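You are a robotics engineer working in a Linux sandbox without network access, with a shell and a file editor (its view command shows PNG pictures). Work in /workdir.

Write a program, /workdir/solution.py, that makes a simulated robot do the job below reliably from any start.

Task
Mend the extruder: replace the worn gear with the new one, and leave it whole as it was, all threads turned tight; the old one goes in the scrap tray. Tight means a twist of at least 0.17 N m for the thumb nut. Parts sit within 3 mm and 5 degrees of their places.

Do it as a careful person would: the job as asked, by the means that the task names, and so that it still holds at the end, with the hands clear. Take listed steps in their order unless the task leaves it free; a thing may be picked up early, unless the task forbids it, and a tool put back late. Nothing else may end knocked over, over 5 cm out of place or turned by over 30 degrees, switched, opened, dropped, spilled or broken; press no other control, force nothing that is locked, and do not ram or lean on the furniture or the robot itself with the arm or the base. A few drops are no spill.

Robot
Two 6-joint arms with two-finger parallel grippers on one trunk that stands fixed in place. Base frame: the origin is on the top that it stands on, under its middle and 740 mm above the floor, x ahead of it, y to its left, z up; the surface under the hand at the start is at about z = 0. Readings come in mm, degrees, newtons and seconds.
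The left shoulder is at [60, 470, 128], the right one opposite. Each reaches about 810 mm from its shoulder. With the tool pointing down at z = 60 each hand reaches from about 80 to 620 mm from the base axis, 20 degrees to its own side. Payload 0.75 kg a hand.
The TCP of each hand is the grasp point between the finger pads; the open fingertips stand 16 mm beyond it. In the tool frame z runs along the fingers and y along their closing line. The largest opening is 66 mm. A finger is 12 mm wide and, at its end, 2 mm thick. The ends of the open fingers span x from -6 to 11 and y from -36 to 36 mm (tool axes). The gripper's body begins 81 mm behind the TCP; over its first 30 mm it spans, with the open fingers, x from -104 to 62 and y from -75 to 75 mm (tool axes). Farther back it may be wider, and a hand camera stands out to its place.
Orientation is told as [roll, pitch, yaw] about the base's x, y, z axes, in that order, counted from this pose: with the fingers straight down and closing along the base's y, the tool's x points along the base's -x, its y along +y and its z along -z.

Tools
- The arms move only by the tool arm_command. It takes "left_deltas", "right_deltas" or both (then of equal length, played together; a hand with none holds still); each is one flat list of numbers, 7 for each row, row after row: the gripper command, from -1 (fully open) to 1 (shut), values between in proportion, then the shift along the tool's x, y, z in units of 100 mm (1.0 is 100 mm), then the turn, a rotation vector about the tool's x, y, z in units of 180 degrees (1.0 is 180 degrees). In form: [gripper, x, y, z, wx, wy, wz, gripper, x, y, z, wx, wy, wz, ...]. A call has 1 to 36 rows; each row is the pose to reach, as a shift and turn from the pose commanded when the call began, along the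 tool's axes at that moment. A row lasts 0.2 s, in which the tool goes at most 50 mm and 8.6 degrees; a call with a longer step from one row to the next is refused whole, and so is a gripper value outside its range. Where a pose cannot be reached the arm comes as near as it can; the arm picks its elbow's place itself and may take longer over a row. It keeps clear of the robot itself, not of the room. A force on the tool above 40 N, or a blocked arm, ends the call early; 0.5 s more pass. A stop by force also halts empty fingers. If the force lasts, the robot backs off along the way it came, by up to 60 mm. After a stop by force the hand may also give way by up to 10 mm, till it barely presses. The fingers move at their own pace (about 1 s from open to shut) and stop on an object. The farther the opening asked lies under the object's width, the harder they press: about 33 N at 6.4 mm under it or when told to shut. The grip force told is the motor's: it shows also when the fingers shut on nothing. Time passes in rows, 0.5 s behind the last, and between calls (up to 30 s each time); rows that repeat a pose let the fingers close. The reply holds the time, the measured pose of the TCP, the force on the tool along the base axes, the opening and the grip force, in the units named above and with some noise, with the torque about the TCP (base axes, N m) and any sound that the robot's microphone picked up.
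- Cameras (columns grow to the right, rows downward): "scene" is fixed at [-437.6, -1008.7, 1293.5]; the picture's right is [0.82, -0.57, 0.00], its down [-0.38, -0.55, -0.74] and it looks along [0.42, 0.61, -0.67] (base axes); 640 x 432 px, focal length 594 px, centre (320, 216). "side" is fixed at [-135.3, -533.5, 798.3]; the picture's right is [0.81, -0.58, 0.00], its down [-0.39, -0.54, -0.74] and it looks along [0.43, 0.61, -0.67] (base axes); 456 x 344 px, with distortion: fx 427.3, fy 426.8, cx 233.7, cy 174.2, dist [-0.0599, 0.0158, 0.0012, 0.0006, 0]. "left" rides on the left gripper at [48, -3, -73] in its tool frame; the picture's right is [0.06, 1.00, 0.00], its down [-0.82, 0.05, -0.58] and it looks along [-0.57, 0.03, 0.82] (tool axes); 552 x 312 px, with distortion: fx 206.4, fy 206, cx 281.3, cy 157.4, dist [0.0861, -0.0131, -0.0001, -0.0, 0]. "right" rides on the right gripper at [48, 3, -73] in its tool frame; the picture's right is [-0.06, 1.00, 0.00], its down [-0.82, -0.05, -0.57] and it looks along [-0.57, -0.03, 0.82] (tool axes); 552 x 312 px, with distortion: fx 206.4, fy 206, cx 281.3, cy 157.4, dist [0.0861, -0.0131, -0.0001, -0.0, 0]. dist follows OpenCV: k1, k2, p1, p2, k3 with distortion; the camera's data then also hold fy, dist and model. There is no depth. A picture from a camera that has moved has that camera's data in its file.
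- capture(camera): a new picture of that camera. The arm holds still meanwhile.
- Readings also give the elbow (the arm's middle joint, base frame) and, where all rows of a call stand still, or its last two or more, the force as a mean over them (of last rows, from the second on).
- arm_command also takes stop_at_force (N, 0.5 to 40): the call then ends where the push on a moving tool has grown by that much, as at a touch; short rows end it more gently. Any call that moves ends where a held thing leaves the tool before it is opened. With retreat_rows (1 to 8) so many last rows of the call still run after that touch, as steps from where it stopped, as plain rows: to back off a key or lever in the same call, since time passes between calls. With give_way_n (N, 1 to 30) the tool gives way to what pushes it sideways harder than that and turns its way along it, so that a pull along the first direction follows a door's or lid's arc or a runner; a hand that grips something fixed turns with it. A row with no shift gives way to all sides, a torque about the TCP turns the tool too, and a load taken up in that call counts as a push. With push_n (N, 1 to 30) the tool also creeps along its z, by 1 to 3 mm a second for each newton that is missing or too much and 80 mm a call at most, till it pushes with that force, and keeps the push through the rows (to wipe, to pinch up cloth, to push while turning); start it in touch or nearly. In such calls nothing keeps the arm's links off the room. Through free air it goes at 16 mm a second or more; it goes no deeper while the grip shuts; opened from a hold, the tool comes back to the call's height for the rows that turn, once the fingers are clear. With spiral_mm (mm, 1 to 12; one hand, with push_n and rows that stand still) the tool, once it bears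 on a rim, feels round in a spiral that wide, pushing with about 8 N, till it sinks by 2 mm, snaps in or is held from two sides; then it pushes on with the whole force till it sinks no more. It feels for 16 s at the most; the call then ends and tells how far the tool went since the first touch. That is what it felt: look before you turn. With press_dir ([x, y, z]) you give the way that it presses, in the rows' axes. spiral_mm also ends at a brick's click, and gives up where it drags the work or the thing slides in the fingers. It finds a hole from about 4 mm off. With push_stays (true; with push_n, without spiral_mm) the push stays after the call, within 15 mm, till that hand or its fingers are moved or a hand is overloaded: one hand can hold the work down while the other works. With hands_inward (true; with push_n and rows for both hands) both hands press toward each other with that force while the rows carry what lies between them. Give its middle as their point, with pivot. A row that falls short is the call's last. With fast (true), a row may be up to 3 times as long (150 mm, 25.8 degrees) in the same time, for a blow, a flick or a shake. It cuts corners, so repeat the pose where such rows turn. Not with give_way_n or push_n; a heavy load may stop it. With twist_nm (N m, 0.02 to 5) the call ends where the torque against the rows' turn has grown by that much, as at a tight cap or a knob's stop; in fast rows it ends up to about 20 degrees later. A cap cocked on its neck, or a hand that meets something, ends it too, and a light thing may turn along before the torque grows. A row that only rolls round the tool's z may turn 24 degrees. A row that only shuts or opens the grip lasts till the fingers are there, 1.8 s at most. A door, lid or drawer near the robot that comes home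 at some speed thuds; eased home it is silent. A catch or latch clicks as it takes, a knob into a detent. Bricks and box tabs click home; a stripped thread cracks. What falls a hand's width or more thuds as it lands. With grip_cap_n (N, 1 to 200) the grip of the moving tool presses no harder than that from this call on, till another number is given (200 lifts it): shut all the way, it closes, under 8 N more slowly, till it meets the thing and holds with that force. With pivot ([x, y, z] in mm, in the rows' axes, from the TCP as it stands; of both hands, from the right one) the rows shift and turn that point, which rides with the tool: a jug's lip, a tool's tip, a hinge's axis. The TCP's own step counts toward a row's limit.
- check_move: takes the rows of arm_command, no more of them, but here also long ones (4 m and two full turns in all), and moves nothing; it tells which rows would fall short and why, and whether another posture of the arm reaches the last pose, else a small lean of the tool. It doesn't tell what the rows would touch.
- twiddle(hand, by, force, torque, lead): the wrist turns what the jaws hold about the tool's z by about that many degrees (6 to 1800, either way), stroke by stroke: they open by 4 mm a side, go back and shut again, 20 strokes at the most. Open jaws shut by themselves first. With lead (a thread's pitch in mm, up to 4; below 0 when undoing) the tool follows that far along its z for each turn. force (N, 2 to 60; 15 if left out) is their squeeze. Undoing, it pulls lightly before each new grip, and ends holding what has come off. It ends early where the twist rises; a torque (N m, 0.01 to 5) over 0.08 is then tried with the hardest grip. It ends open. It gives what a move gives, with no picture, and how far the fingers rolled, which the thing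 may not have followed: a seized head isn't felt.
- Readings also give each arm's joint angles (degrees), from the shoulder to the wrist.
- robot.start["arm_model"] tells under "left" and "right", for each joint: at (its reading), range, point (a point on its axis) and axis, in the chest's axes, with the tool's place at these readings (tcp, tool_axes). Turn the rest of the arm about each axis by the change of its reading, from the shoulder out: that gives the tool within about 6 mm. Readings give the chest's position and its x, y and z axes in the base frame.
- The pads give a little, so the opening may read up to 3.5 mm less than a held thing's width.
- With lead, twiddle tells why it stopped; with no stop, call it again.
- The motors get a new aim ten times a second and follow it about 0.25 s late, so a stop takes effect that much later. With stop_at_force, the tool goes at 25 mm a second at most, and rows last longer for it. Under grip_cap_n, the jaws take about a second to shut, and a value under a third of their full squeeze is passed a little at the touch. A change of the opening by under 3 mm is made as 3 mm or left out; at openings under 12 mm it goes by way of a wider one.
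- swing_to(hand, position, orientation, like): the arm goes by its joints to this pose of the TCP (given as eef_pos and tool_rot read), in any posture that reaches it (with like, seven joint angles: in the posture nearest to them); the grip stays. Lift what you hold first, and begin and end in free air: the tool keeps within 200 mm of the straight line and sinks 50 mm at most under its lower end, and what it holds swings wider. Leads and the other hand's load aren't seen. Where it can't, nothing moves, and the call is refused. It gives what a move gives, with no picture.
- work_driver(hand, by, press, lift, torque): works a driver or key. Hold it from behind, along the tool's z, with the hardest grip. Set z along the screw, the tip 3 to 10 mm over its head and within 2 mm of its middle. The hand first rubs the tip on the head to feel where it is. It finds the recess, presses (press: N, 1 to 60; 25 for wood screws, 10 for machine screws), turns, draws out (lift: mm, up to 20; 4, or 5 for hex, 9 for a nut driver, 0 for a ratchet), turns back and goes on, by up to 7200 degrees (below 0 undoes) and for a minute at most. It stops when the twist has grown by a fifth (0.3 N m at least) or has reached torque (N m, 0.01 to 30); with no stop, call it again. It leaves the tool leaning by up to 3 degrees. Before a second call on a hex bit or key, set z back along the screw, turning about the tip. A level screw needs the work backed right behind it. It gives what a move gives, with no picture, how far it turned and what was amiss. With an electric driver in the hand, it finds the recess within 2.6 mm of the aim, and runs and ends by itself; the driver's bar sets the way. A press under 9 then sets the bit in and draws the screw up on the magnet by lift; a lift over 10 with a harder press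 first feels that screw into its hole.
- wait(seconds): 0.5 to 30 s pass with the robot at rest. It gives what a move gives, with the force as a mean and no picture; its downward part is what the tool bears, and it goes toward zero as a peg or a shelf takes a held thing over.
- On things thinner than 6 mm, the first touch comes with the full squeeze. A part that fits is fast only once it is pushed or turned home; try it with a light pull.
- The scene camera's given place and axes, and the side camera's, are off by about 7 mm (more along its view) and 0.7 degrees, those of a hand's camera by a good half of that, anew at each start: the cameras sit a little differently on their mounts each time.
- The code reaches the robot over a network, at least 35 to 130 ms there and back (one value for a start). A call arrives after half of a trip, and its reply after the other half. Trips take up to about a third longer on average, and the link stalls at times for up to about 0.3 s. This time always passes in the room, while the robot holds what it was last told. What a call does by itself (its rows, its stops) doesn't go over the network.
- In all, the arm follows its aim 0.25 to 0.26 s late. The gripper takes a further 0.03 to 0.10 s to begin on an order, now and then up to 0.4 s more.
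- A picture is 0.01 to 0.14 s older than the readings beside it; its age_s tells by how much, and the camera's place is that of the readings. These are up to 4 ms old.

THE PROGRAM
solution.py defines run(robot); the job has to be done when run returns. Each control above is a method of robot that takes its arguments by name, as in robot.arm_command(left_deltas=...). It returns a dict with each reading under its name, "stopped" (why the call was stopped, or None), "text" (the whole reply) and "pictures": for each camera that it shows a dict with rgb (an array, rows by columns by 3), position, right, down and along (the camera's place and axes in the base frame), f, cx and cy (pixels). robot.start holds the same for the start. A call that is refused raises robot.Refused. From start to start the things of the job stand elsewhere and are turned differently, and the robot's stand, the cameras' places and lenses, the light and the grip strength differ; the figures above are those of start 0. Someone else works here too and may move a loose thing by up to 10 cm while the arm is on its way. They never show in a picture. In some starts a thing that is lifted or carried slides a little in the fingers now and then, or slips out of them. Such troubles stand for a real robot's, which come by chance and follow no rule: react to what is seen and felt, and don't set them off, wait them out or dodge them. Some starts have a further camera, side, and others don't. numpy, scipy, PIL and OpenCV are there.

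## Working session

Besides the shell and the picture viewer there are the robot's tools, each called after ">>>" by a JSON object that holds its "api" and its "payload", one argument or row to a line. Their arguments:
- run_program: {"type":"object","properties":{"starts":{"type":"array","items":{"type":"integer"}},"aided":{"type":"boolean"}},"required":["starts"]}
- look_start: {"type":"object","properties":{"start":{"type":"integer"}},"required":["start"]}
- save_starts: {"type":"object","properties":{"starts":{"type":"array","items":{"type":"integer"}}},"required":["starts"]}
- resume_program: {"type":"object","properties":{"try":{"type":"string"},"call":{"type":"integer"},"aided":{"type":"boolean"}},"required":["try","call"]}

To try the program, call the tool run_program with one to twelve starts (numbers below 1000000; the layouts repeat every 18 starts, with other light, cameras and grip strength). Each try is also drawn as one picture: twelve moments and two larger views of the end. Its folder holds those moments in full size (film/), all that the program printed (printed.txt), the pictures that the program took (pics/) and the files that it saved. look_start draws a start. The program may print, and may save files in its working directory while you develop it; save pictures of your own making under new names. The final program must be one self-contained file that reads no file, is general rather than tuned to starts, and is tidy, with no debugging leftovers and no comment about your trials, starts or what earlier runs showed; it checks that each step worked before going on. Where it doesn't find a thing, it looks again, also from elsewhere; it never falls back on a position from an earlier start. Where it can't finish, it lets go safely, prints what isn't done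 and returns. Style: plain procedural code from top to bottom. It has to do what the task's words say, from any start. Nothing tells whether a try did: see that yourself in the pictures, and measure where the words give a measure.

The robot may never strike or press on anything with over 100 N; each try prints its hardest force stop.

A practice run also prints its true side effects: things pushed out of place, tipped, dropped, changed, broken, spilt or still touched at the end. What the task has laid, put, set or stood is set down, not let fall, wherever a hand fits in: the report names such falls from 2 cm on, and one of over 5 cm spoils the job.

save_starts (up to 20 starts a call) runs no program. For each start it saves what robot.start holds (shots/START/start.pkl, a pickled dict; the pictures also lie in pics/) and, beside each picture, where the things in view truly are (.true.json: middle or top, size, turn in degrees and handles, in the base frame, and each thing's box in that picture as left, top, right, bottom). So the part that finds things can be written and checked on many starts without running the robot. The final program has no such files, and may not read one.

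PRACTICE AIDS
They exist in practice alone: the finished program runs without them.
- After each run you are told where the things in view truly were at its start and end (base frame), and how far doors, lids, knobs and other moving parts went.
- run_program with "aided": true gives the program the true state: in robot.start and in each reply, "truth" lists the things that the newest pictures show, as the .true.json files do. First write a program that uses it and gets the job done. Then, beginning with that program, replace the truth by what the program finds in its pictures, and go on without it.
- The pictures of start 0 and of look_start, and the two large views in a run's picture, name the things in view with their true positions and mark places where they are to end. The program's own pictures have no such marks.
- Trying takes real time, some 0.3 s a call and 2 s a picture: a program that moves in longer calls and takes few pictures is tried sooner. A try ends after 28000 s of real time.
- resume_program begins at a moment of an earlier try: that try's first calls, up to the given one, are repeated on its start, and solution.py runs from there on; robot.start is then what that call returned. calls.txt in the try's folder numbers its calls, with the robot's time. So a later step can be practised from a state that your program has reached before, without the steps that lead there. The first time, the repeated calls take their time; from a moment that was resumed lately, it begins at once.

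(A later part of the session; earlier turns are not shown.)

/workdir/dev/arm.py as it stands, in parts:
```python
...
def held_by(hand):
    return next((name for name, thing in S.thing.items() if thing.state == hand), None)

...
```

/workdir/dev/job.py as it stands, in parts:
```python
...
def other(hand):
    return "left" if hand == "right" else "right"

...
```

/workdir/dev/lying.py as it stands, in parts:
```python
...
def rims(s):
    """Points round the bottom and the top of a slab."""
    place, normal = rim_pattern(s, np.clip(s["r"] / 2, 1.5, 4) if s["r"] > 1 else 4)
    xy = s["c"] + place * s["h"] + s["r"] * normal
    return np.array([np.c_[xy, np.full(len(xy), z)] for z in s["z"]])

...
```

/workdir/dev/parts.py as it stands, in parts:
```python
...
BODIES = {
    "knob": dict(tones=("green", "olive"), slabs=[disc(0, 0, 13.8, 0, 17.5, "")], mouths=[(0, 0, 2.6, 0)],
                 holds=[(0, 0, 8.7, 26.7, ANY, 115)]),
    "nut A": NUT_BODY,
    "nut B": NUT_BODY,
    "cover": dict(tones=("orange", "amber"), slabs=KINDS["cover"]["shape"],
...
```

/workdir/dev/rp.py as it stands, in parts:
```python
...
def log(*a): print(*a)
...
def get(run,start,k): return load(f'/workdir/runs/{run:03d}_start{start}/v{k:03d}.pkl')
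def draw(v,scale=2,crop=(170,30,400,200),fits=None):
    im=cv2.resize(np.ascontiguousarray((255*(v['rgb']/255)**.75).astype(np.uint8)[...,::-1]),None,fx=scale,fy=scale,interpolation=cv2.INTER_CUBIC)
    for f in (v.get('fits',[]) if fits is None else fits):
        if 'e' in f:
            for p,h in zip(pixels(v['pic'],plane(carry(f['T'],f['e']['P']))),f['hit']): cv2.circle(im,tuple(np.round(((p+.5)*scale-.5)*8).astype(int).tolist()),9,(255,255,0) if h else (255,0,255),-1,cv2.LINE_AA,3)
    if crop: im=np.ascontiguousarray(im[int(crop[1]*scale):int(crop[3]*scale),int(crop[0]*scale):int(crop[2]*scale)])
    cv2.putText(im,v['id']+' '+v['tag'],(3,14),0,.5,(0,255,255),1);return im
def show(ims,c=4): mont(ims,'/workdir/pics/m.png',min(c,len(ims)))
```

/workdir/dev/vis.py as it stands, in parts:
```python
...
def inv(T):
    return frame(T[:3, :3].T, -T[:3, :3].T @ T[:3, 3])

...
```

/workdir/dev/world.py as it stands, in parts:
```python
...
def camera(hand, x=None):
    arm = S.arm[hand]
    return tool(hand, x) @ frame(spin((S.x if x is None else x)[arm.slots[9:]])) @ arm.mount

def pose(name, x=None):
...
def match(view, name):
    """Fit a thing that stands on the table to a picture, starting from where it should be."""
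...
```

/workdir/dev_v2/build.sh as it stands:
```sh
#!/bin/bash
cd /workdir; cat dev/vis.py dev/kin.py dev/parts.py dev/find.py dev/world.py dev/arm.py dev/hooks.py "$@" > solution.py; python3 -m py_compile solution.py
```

>>> {"api": "run_program", "payload": {
  "starts": [0,2,5,9,14,16,20,22],
  "aided": true
}}

```text
start 0: the program ran to its end; ended at 1092 s after 640 calls; force stops 0; side effects: none; picture: runs/028_start0/film.png
truly, at the start (base frame, mm): extruder middle [242.0, 126.0, 50.0], turned -50.0 degrees; new gear middle [309.0, 370.0, 15.0], turned -112.0 degrees; idler lever middle [254.0, 93.0, 73.0], turned -50.0 degrees; extruder cover middle [235.0, 135.0, 83.0], turned -50.0 degrees; thumb nut middle [200.0, 177.0, 93.0], turned -50.0 degrees; thumb nut middle [281.0, 104.0, 92.0], turned -50.0 degrees; feed knob middle [226.0, 146.0, 99.0], turned -50.0 degrees; worn gear middle [246.0, 121.0, 68.0], turned -50.0 degrees; extruder tray top [404.0, -216.0, 4.0], turned -99.0 degrees; scrap tray middle [404.0, -216.0, 8.0], turned -99.0 degrees; extruder spares tray middle [309.0, 370.0, 8.0], turned -112.0 degrees; extruder leaflet middle [579.0, 141.0, 133.0], turned -95.0 degrees
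truly, at the end (base frame, mm): extruder middle [242.0, 127.0, 50.0], turned -50.0 degrees; new gear middle [309.0, 370.0, 15.0], turned -112.0 degrees; idler lever middle [138.0, 51.0, 6.0], turned 29.0 degrees; extruder cover middle [148.0, 308.0, 3.0], turned -120.0 degrees; thumb nut middle [99.0, 231.0, 7.0], turned -74.0 degrees; thumb nut middle [386.0, 141.0, 7.0], turned -46.0 degrees; feed knob middle [346.0, 205.0, 9.0], turned 61.0 degrees; worn gear middle [246.0, 122.0, 68.0], turned -50.0 degrees; extruder tray top [404.0, -216.0, 4.0], turned -99.0 degrees; extruder spares tray middle [309.0, 370.0, 8.0], turned -112.0 degrees; scrap tray middle [404.0, -216.0, 8.0], turned -99.0 degrees; extruder leaflet middle [579.0, 141.0, 133.0], turned -95.0 degrees
cover 180 -> loose 0 178s 
lever 180 -> loose 0 222s

start 2: the program ran to its end; ended at 818 s after 514 calls; force stops 0; side effects: none; picture: runs/028_start2/film.png
truly, at the start (base frame, mm): extruder middle [359.0, 84.0, 50.0], turned -85.0 degrees; new gear middle [266.0, 398.0, 15.0], turned -112.0 degrees; idler lever middle [351.0, 50.0, 73.0], turned -85.0 degrees; extruder cover middle [358.0, 95.0, 83.0], turned -85.0 degrees; thumb nut middle [353.0, 150.0, 93.0], turned -85.0 degrees; thumb nut middle [379.0, 44.0, 92.0], turned -85.0 degrees; feed knob middle [357.0, 109.0, 99.0], turned -85.0 degrees; worn gear middle [360.0, 77.0, 68.0], turned -85.0 degrees; extruder tray top [271.0, -186.0, 4.0], turned -55.0 degrees; scrap tray middle [271.0, -186.0, 8.0], turned -55.0 degrees; extruder leaflet middle [610.0, 79.0, 133.0], turned -87.0 degrees; extruder spares tray middle [266.0, 398.0, 8.0], turned -112.0 degrees
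truly, at the end (base frame, mm): extruder middle [358.0, 85.0, 50.0], turned -85.0 degrees; new gear middle [266.0, 398.0, 15.0], turned -112.0 degrees; idler lever middle [129.0, 103.0, 6.0], turned 32.0 degrees; extruder cover middle [255.0, 265.0, 3.0], turned -41.0 degrees; thumb nut middle [377.0, 265.0, 7.0], turned -22.0 degrees; thumb nut middle [228.0, 179.0, 7.0], turned -76.0 degrees; feed knob middle [228.0, 115.0, 9.0], turned -150.0 degrees; worn gear middle [359.0, 78.0, 68.0], turned -85.0 degrees; extruder tray top [271.0, -186.0, 4.0], turned -55.0 degrees; extruder spares tray middle [266.0, 398.0, 8.0], turned -112.0 degrees; scrap tray middle [271.0, -186.0, 8.0], turned -55.0 degrees
cover harness the cover slipped out of the fingers
cover 0 -> loose 0 34s 
lever 180 -> loose 0 163s

start 5: the program ran to its end; ended at 874 s after 516 calls; force stops 0; side effects: none; picture: runs/028_start5/film.png
truly, at the start (base frame, mm): extruder middle [263.0, 50.0, 50.0], turned -132.0 degrees; new gear middle [278.0, 418.0, 15.0], turned -90.0 degrees; idler lever middle [231.0, 33.0, 73.0], turned -132.0 degrees; extruder cover middle [270.0, 58.0, 83.0], turned -132.0 degrees; thumb nut middle [307.0, 99.0, 93.0], turned -132.0 degrees; thumb nut middle [246.0, 8.0, 92.0], turned -132.0 degrees; feed knob middle [279.0, 68.0, 99.0], turned -132.0 degrees; worn gear middle [258.0, 45.0, 68.0], turned -132.0 degrees; extruder tray top [283.0, -227.0, 4.0], turned -75.0 degrees; scrap tray middle [283.0, -227.0, 8.0], turned -75.0 degrees; extruder leaflet middle [526.0, 47.0, 133.0], turned -87.0 degrees; extruder spares tray middle [278.0, 418.0, 8.0], turned -90.0 degrees
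truly, at the end (base frame, mm): extruder middle [262.0, 51.0, 50.0], turned -132.0 degrees; new gear middle [278.0, 418.0, 15.0], turned -90.0 degrees; idler lever middle [232.0, 214.0, 6.0], turned -150.0 degrees; extruder cover middle [127.0, 274.0, 3.0], turned -119.0 degrees; thumb nut middle [313.0, 231.0, 7.0], turned -75.0 degrees; thumb nut middle [103.0, 141.0, 7.0], turned -137.0 degrees; feed knob middle [178.0, 157.0, 9.0], turned 120.0 degrees; worn gear middle [257.0, 46.0, 68.0], turned -132.0 degrees; extruder tray top [283.0, -227.0, 4.0], turned -75.0 degrees; extruder spares tray middle [278.0, 418.0, 8.0], turned -90.0 degrees; scrap tray middle [283.0, -227.0, 8.0], turned -75.0 degrees; extruder leaflet middle [526.0, 47.0, 133.0], turned -87.0 degrees
cover 180 -> loose 0 177s 
lever 0 -> loose 0 34s

start 9: the program ran to its end; ended at 1044 s after 616 calls; force stops 0; side effects: none; picture: runs/028_start9/film.png
truly, at the start (base frame, mm): extruder middle [248.0, 138.0, 50.0], turned -85.0 degrees; new gear middle [317.0, 374.0, 15.0], turned -80.0 degrees; idler lever middle [239.0, 104.0, 73.0], turned -85.0 degrees; extruder cover middle [248.0, 149.0, 83.0], turned -85.0 degrees; thumb nut middle [243.0, 204.0, 93.0], turned -85.0 degrees; thumb nut middle [268.0, 98.0, 92.0], turned -85.0 degrees; feed knob middle [246.0, 163.0, 99.0], turned -85.0 degrees; worn gear middle [249.0, 132.0, 68.0], turned -85.0 degrees; extruder tray top [262.0, -211.0, 4.0], turned -106.0 degrees; scrap tray middle [262.0, -211.0, 8.0], turned -106.0 degrees; extruder spares tray middle [317.0, 374.0, 8.0], turned -80.0 degrees; extruder leaflet middle [588.0, 142.0, 133.0], turned -98.0 degrees
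truly, at the end (base frame, mm): extruder middle [248.0, 139.0, 50.0], turned -85.0 degrees; new gear middle [317.0, 374.0, 15.0], turned -80.0 degrees; idler lever middle [134.0, 111.0, 6.0], turned 0.0 degrees; extruder cover middle [139.0, 294.0, 3.0], turned -150.0 degrees; thumb nut middle [365.0, 218.0, 7.0], turned 11.0 degrees; thumb nut middle [380.0, 142.0, 7.0], turned 13.0 degrees; feed knob middle [119.0, 170.0, 9.0], turned 179.0 degrees; worn gear middle [249.0, 132.0, 68.0], turned -85.0 degrees; extruder tray top [262.0, -211.0, 4.0], turned -106.0 degrees; extruder spares tray middle [317.0, 374.0, 8.0], turned -80.0 degrees; scrap tray middle [262.0, -211.0, 8.0], turned -106.0 degrees; extruder leaflet middle [588.0, 142.0, 133.0], turned -98.0 degrees
cover 180 -> loose 0 165s 
lever 180 -> loose 0 173s

start 14: the program ran to its end; ended at 812 s after 491 calls; force stops 0; side effects: none; picture: runs/028_start14/film.png
truly, at the start (base frame, mm): extruder middle [304.0, -51.0, 50.0], turned -78.0 degrees; new gear middle [339.0, 281.0, 15.0], turned -79.0 degrees; idler lever middle [300.0, -86.0, 73.0], turned -78.0 degrees; extruder cover middle [302.0, -40.0, 83.0], turned -78.0 degrees; thumb nut middle [290.0, 14.0, 93.0], turned -78.0 degrees; thumb nut middle [329.0, -88.0, 92.0], turned -78.0 degrees; feed knob middle [299.0, -26.0, 99.0], turned -78.0 degrees; worn gear middle [306.0, -57.0, 68.0], turned -78.0 degrees; extruder tray top [429.0, -296.0, 4.0], turned -57.0 degrees; extruder leaflet middle [553.0, 65.0, 133.0], turned -91.0 degrees; extruder spares tray middle [339.0, 281.0, 8.0], turned -79.0 degrees; scrap tray middle [429.0, -296.0, 8.0], turned -57.0 degrees
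truly, at the end (base frame, mm): extruder middle [304.0, -50.0, 50.0], turned -77.0 degrees; new gear middle [339.0, 281.0, 15.0], turned -79.0 degrees; idler lever middle [269.0, -255.0, 6.0], turned -118.0 degrees; extruder cover middle [187.0, -175.0, 3.0], turned -120.0 degrees; thumb nut middle [311.0, 131.0, 7.0], turned -16.0 degrees; thumb nut middle [312.0, -209.0, 7.0], turned -126.0 degrees; feed knob middle [165.0, -77.0, 9.0], turned -1.0 degrees; worn gear middle [305.0, -57.0, 68.0], turned -77.0 degrees; extruder tray top [429.0, -296.0, 4.0], turned -57.0 degrees; extruder spares tray middle [339.0, 281.0, 8.0], turned -79.0 degrees; scrap tray middle [429.0, -296.0, 8.0], turned -57.0 degrees; extruder leaflet middle [553.0, 65.0, 133.0], turned -91.0 degrees
cover 0 -> loose 0 37s 
lever 180 -> loose 0 164s

start 16: the program ran to its end; ended at 896 s after 517 calls; force stops 0; side effects: none; picture: runs/028_start16/film.png
truly, at the start (base frame, mm): extruder middle [209.0, 209.0, 50.0], turned -85.0 degrees; new gear middle [409.0, 466.0, 15.0], turned -92.0 degrees; idler lever middle [199.0, 175.0, 73.0], turned -85.0 degrees; extruder cover middle [208.0, 220.0, 83.0], turned -85.0 degrees; thumb nut middle [203.0, 275.0, 93.0], turned -85.0 degrees; thumb nut middle [228.0, 168.0, 92.0], turned -85.0 degrees; feed knob middle [207.0, 234.0, 99.0], turned -85.0 degrees; worn gear middle [209.0, 202.0, 68.0], turned -85.0 degrees; extruder tray top [258.0, -94.0, 4.0], turned -68.0 degrees; spool stand leaflet middle [525.0, -815.0, 173.0], turned -90.0 degrees; extruder spares tray middle [409.0, 466.0, 8.0], turned -92.0 degrees; extruder leaflet middle [515.0, 63.0, 133.0], turned -92.0 degrees; scrap tray middle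 [258.0, -94.0, 8.0], turned -68.0 degrees
truly, at the end (base frame, mm): extruder middle [209.0, 210.0, 50.0], turned -85.0 degrees; new gear middle [409.0, 466.0, 15.0], turned -92.0 degrees; idler lever middle [142.0, -223.0, 6.0], turned -151.0 degrees; extruder cover middle [255.0, 516.0, 3.0], turned -90.0 degrees; thumb nut middle [271.0, 367.0, 7.0], turned -16.0 degrees; thumb nut middle [272.0, 65.0, 7.0], turned -48.0 degrees; feed knob middle [322.0, 317.0, 9.0], turned -92.0 degrees; worn gear middle [210.0, 203.0, 68.0], turned -85.0 degrees; extruder tray top [258.0, -94.0, 4.0], turned -68.0 degrees; extruder spares tray middle [409.0, 466.0, 8.0], turned -92.0 degrees; scrap tray middle [258.0, -94.0, 8.0], turned -68.0 degrees; extruder leaflet middle [515.0, 63.0, 133.0], turned -92.0 degrees
cover harness the cover slipped out of the fingers
cover 11 -> loose 0 113s 
lever 180 -> loose 0 179s

start 20: the program ran to its end; ended at 1089 s after 637 calls; force stops 0; side effects: none; picture: runs/028_start20/film.png
truly, at the start (base frame, mm): extruder middle [359.0, 84.0, 50.0], turned -85.0 degrees; new gear middle [266.0, 398.0, 15.0], turned -112.0 degrees; idler lever middle [351.0, 50.0, 73.0], turned -85.0 degrees; extruder cover middle [358.0, 95.0, 83.0], turned -85.0 degrees; thumb nut middle [353.0, 150.0, 93.0], turned -85.0 degrees; thumb nut middle [379.0, 44.0, 92.0], turned -85.0 degrees; feed knob middle [357.0, 109.0, 99.0], turned -85.0 degrees; worn gear middle [360.0, 77.0, 68.0], turned -85.0 degrees; extruder tray top [271.0, -186.0, 4.0], turned -55.0 degrees; scrap tray middle [271.0, -186.0, 8.0], turned -55.0 degrees; extruder leaflet middle [610.0, 79.0, 133.0], turned -87.0 degrees; extruder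 spares tray middle [266.0, 398.0, 8.0], turned -112.0 degrees
truly, at the end (base frame, mm): extruder middle [359.0, 84.0, 50.0], turned -85.0 degrees; new gear middle [266.0, 398.0, 15.0], turned -112.0 degrees; idler lever middle [131.0, 97.0, 6.0], turned 30.0 degrees; extruder cover middle [166.0, 237.0, 3.0], turned -119.0 degrees; thumb nut middle [364.0, 265.0, 7.0], turned 13.0 degrees; thumb nut middle [227.0, 179.0, 7.0], turned -74.0 degrees; feed knob middle [228.0, 114.0, 9.0], turned -150.0 degrees; worn gear middle [360.0, 78.0, 68.0], turned -85.0 degrees; extruder tray top [271.0, -186.0, 4.0], turned -55.0 degrees; extruder spares tray middle [266.0, 398.0, 8.0], turned -112.0 degrees; scrap tray middle [271.0, -186.0, 8.0], turned -55.0 degrees
cover 180 -> loose 0 163s 
lever 180 -> loose 0 256s

start 22: the program ran to its end; ended at 950 s after 567 calls; force stops 0; side effects: none; picture: runs/028_start22/film.png
truly, at the start (base frame, mm): extruder middle [310.0, 64.0, 50.0], turned -103.0 degrees; new gear middle [292.0, 386.0, 15.0], turned -89.0 degrees; idler lever middle [291.0, 35.0, 73.0], turned -103.0 degrees; extruder cover middle [313.0, 75.0, 83.0], turned -103.0 degrees; thumb nut middle [325.0, 129.0, 93.0], turned -103.0 degrees; thumb nut middle [317.0, 20.0, 92.0], turned -103.0 degrees; feed knob middle [316.0, 89.0, 99.0], turned -103.0 degrees; worn gear middle [309.0, 58.0, 68.0], turned -103.0 degrees; extruder tray top [434.0, -207.0, 4.0], turned -65.0 degrees; scrap tray middle [434.0, -207.0, 8.0], turned -65.0 degrees; extruder spares tray middle [292.0, 386.0, 8.0], turned -89.0 degrees; extruder leaflet middle [605.0, 193.0, 133.0], turned -91.0 degrees
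truly, at the end (base frame, mm): extruder middle [308.0, 66.0, 50.0], turned -103.0 degrees; new gear middle [292.0, 386.0, 15.0], turned -89.0 degrees; idler lever middle [70.0, 169.0, 6.0], turned 29.0 degrees; extruder cover middle [188.0, 213.0, 3.0], turned -30.0 degrees; thumb nut middle [377.0, 224.0, 7.0], turned -46.0 degrees; thumb nut middle [139.0, 88.0, 7.0], turned -162.0 degrees; feed knob middle [190.0, 125.0, 9.0], turned 149.0 degrees; worn gear middle [306.0, 59.0, 68.0], turned -103.0 degrees; extruder tray top [434.0, -207.0, 4.0], turned -65.0 degrees; extruder spares tray middle [292.0, 386.0, 8.0], turned -89.0 degrees; scrap tray middle [434.0, -207.0, 8.0], turned -65.0 degrees; extruder leaflet middle [605.0, 193.0, 133.0], turned -91.0 degrees
cover harness the fingers didn't shut on the cover as they should
cover 17 -> loose 0 53s 
lever 180 -> loose 0 218s
```

```bash
cd /workdir/runs; for s in 2 16 22; do echo "-- $s"; awk '/^#### flip cover/{p=1} /^#### drop cover/{p=0} p' 028_start$s/log.txt | grep -v -E "extruder ok|fits" | cut -c1-125 | tail -13; done
```

```text
-- 2
#### flip cover True
434.9 l [ -63.1 -225.6   36.5] F [-0.6 -2.3 -7.5] Mz -0.03 q6 21 w 51.1   
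442.3 l [-254.6  -85.   249.1] F [-3.2  2.1 -6.1] Mz 0.02 q6 37 w 51.1   
445.9 r [ 75.2 -63.2 172.1] F [ -8.8 -19.5  -7.5] Mz -0.03 q6 60 w 65.9   
449.7 r [ 406.3 -135.4  248. ] F [5.8 5.  3.2] Mz 0.01 q6 35 w 65.9   
454.5 l [-182.2  -89.5   75.7] F [0.6 0.  1.7] Mz 0.02 q6 -7 w 0.0  stopped in row 18 (left hand): the held thing left the to
-- 16
#### flip cover True
422.9 l [ 14.4 132.8  36.1] F [ 1.1 -0.1 -8.4] Mz -0.02 q6 -43 w 51.1   
428.6 l [-103.5   59.5  198.7] F [-2.2  1.7 -2.8] Mz -0.01 q6 30 w 0.0  stopped in row 22 (left hand): the held thing left th
-- 22
499.1 r [ 76.5 -51.8 313.8] F [-2.7 -8.8 -4.4] Mz 0.13 q6 -77 w 66.0   
  v59 snap ok good 0.00 n 0 sur 0.0 d [0. 0. 0. 0. 0. 0.]
500.2 r [ 76.3 -51.8 314. ] F [ 1.7 -1.9 -0.9] Mz 0.27 q6 -77 w 66.0   
501.8 r [ 74.6 -57.9 316.2] F [2.9 3.9 0.4] Mz 0.19 q6 -77 w 0.0   
503.4 r [ 75.3 -54.8 315.7] F [3.  3.2 0.9] Mz 0.23 q6 -77 w 66.0   
505.0 r [107.5 -45.  327.3] F [6.2 9.3 1.5] Mz -0.21 q6 -77 w 66.0   
506.6 r [150.1 -36.  253.9] F [1.6 1.2 1.2] Mz -0.11 q6 -56 w 66.0   
508.2 r [220.9 -19.8 201.8] F [-1.4 -2.3 -1.8] Mz -0.08 q6 -44 w 66.0   
509.9 r [304.6  -0.4 183.3] F [-2.6 -2.  -1.9] Mz -0.03 q6 -40 w 66.0   
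511.5 l [ 39.4 -59.5 284.7] F [ 6.7 -8.1  0.3] Mz 0.24 q6 -82 w 51.1   
513.1 l [ -4.3 -73.2 212.4] F [-4.2  4.4 -1.6] Mz 0.14 q6 -61 w 51.1   
514.7 l [-73.1 -86.7 164. ] F [ 0.5  0.  -0.4] Mz 0.09 q6 -47 w 51.1   
516.3 l [-154.7 -102.9  147.5] F [-0.7  0.2 -0.7] Mz 0.05 q6 -41 w 51.1   
```

```bash
cd /workdir/dev; cat > t33.py <<'EOF'
from cases import *
import re
ims=[]
for st in (0,2,5,9,16,20,22):
    L=open(f'/workdir/runs/028_start{st}/log.txt').read().split('\n'); n=0
    for i,l in enumerate(L):
        m=re.match(r'  v(\d+) snap',l)
        if m and not L[i+1].startswith('   refit') and not L[i-1].startswith('   miss'):
            v=get(28,st,int(m[1])); name=held_by(other(v['hand'])); n+=1
            if name and n%2==0 and len(ims)<15:
                P=np.vstack([rims(q).reshape(-1,3) for q in BODIES[name]['slabs']]); f=[dict(T=inv(camera(v['hand']))@pose(name),e=dict(P=P),hit=np.ones(len(P)))]
                ims+=[draw(v,1,(110,0,450,230),f)]
show(ims,4)
EOF
python3 t33.py
```

```text
(no output)
```

View /workdir/pics/m.png

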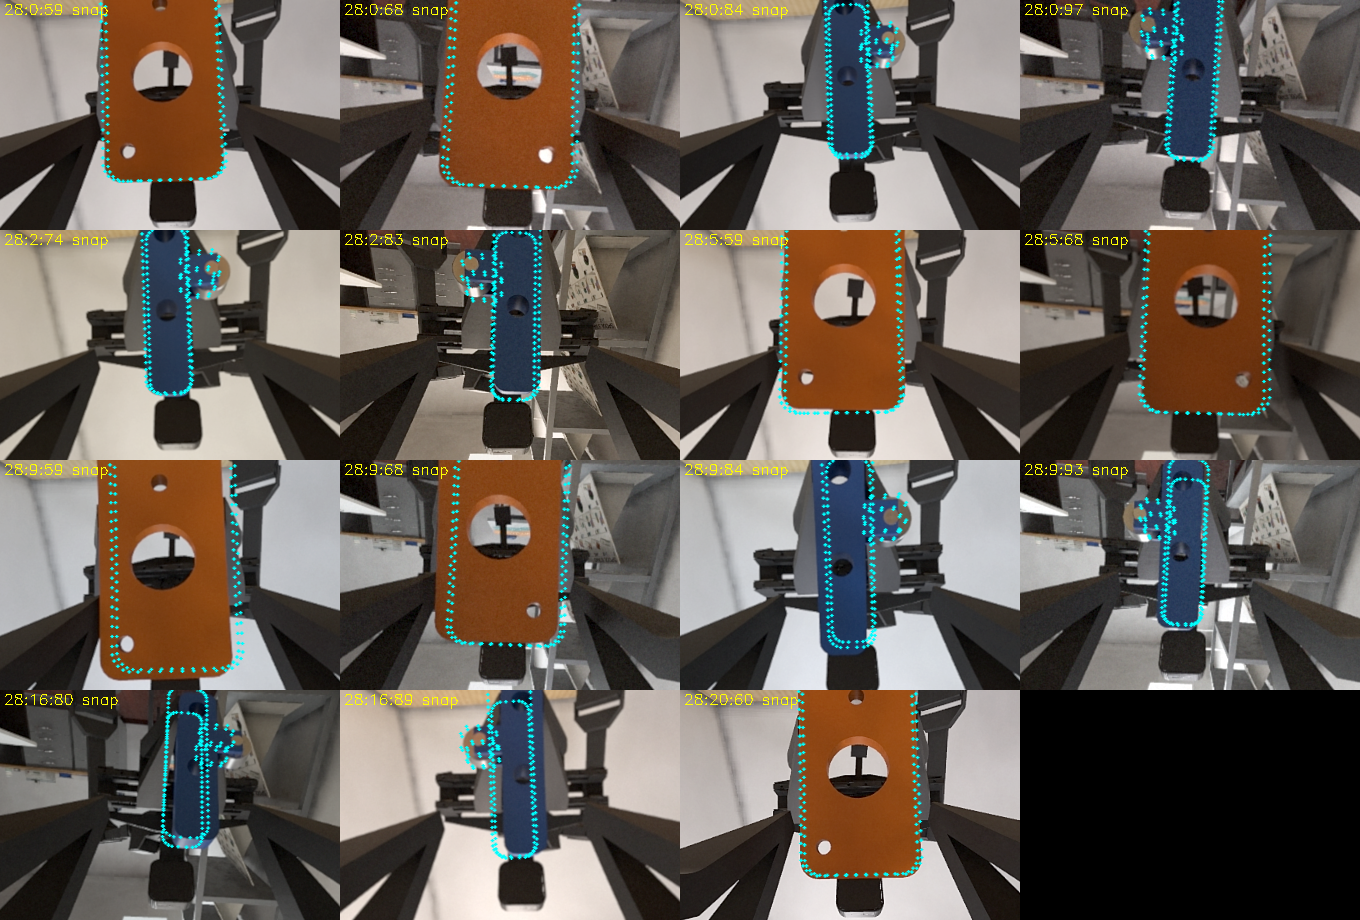

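```bash
cd /workdir && ls && ls dev && wc -l dev/*.py | tail -50 && cat dev/build.sh
```

```text
__pycache__
dev
dev_v2
dev_v3
dev_v4
lay.py
pics
runs
shots
solution.py
start0
S6.pkl
arm.py
avg.py
base.py
blob.py
blob_.py
build.sh
bundle.py
cases.py
dbg.py
drift.py
e14.pkl
ed.py
f25.sh
find.py
fing.pkl
fing.py
fing2.py
hooks.py
job.py
kin.py
ld.py
lib4.py
lying.py
mont.py
old
p1.pkl
parts.py
plot.py
rect.py
reg.py
rp.py
seg.sh
show.py
summ.sh
t1.py
t10.py
t11.py
t12.py
t13.py
t14.py
t15.py
t16.py
t17.py
t18.py
t19.py
t2.py
t20.py
t21.py
t22.py
t23.py
t24.py
t25.py
t26.py
t27.py
t28.py
t29.py
t3.py
t30.py
t31.py
t32.py
t33.py
t4.py
t5.py
t6.py
t7.py
t8.py
t9.py
vis.py
world.py
x1.py
x10.py
x2.py
x3.py
x4.py
x5.py
x6.py
x7.py
x8.py
x9.py
    10 dev/rect.py
    20 dev/reg.py
    21 dev/rp.py
    11 dev/show.py
    15 dev/t1.py
    15 dev/t10.py
    14 dev/t11.py
     8 dev/t12.py
     9 dev/t13.py
    20 dev/t14.py
    20 dev/t15.py
    20 dev/t16.py
    16 dev/t17.py
     5 dev/t18.py
    20 dev/t19.py
    21 dev/t2.py
    20 dev/t20.py
    19 dev/t21.py
     3 dev/t22.py
    12 dev/t23.py
    20 dev/t24.py
    22 dev/t25.py
    16 dev/t26.py
    16 dev/t27.py
    10 dev/t28.py
    12 dev/t29.py
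    16 dev/t3.py
    16 dev/t30.py
    11 dev/t31.py
    10 dev/t32.py
    13 dev/t33.py
    16 dev/t4.py
    10 dev/t5.py
     5 dev/t6.py
    25 dev/t7.py
    19 dev/t8.py
    20 dev/t9.py
   315 dev/vis.py
   241 dev/world.py
    28 dev/x1.py
    26 dev/x10.py
    69 dev/x2.py
    28 dev/x3.py
    65 dev/x4.py
    41 dev/x5.py
     5 dev/x6.py
     8 dev/x7.py
    36 dev/x8.py
    37 dev/x9.py
  2969 total
#!/bin/bash
cd /workdir; cat dev/vis.py dev/kin.py dev/parts.py dev/find.py dev/world.py dev/lying.py dev/arm.py dev/hooks.py "$@" > solution.py; python3 -m py_compile solution.py
```

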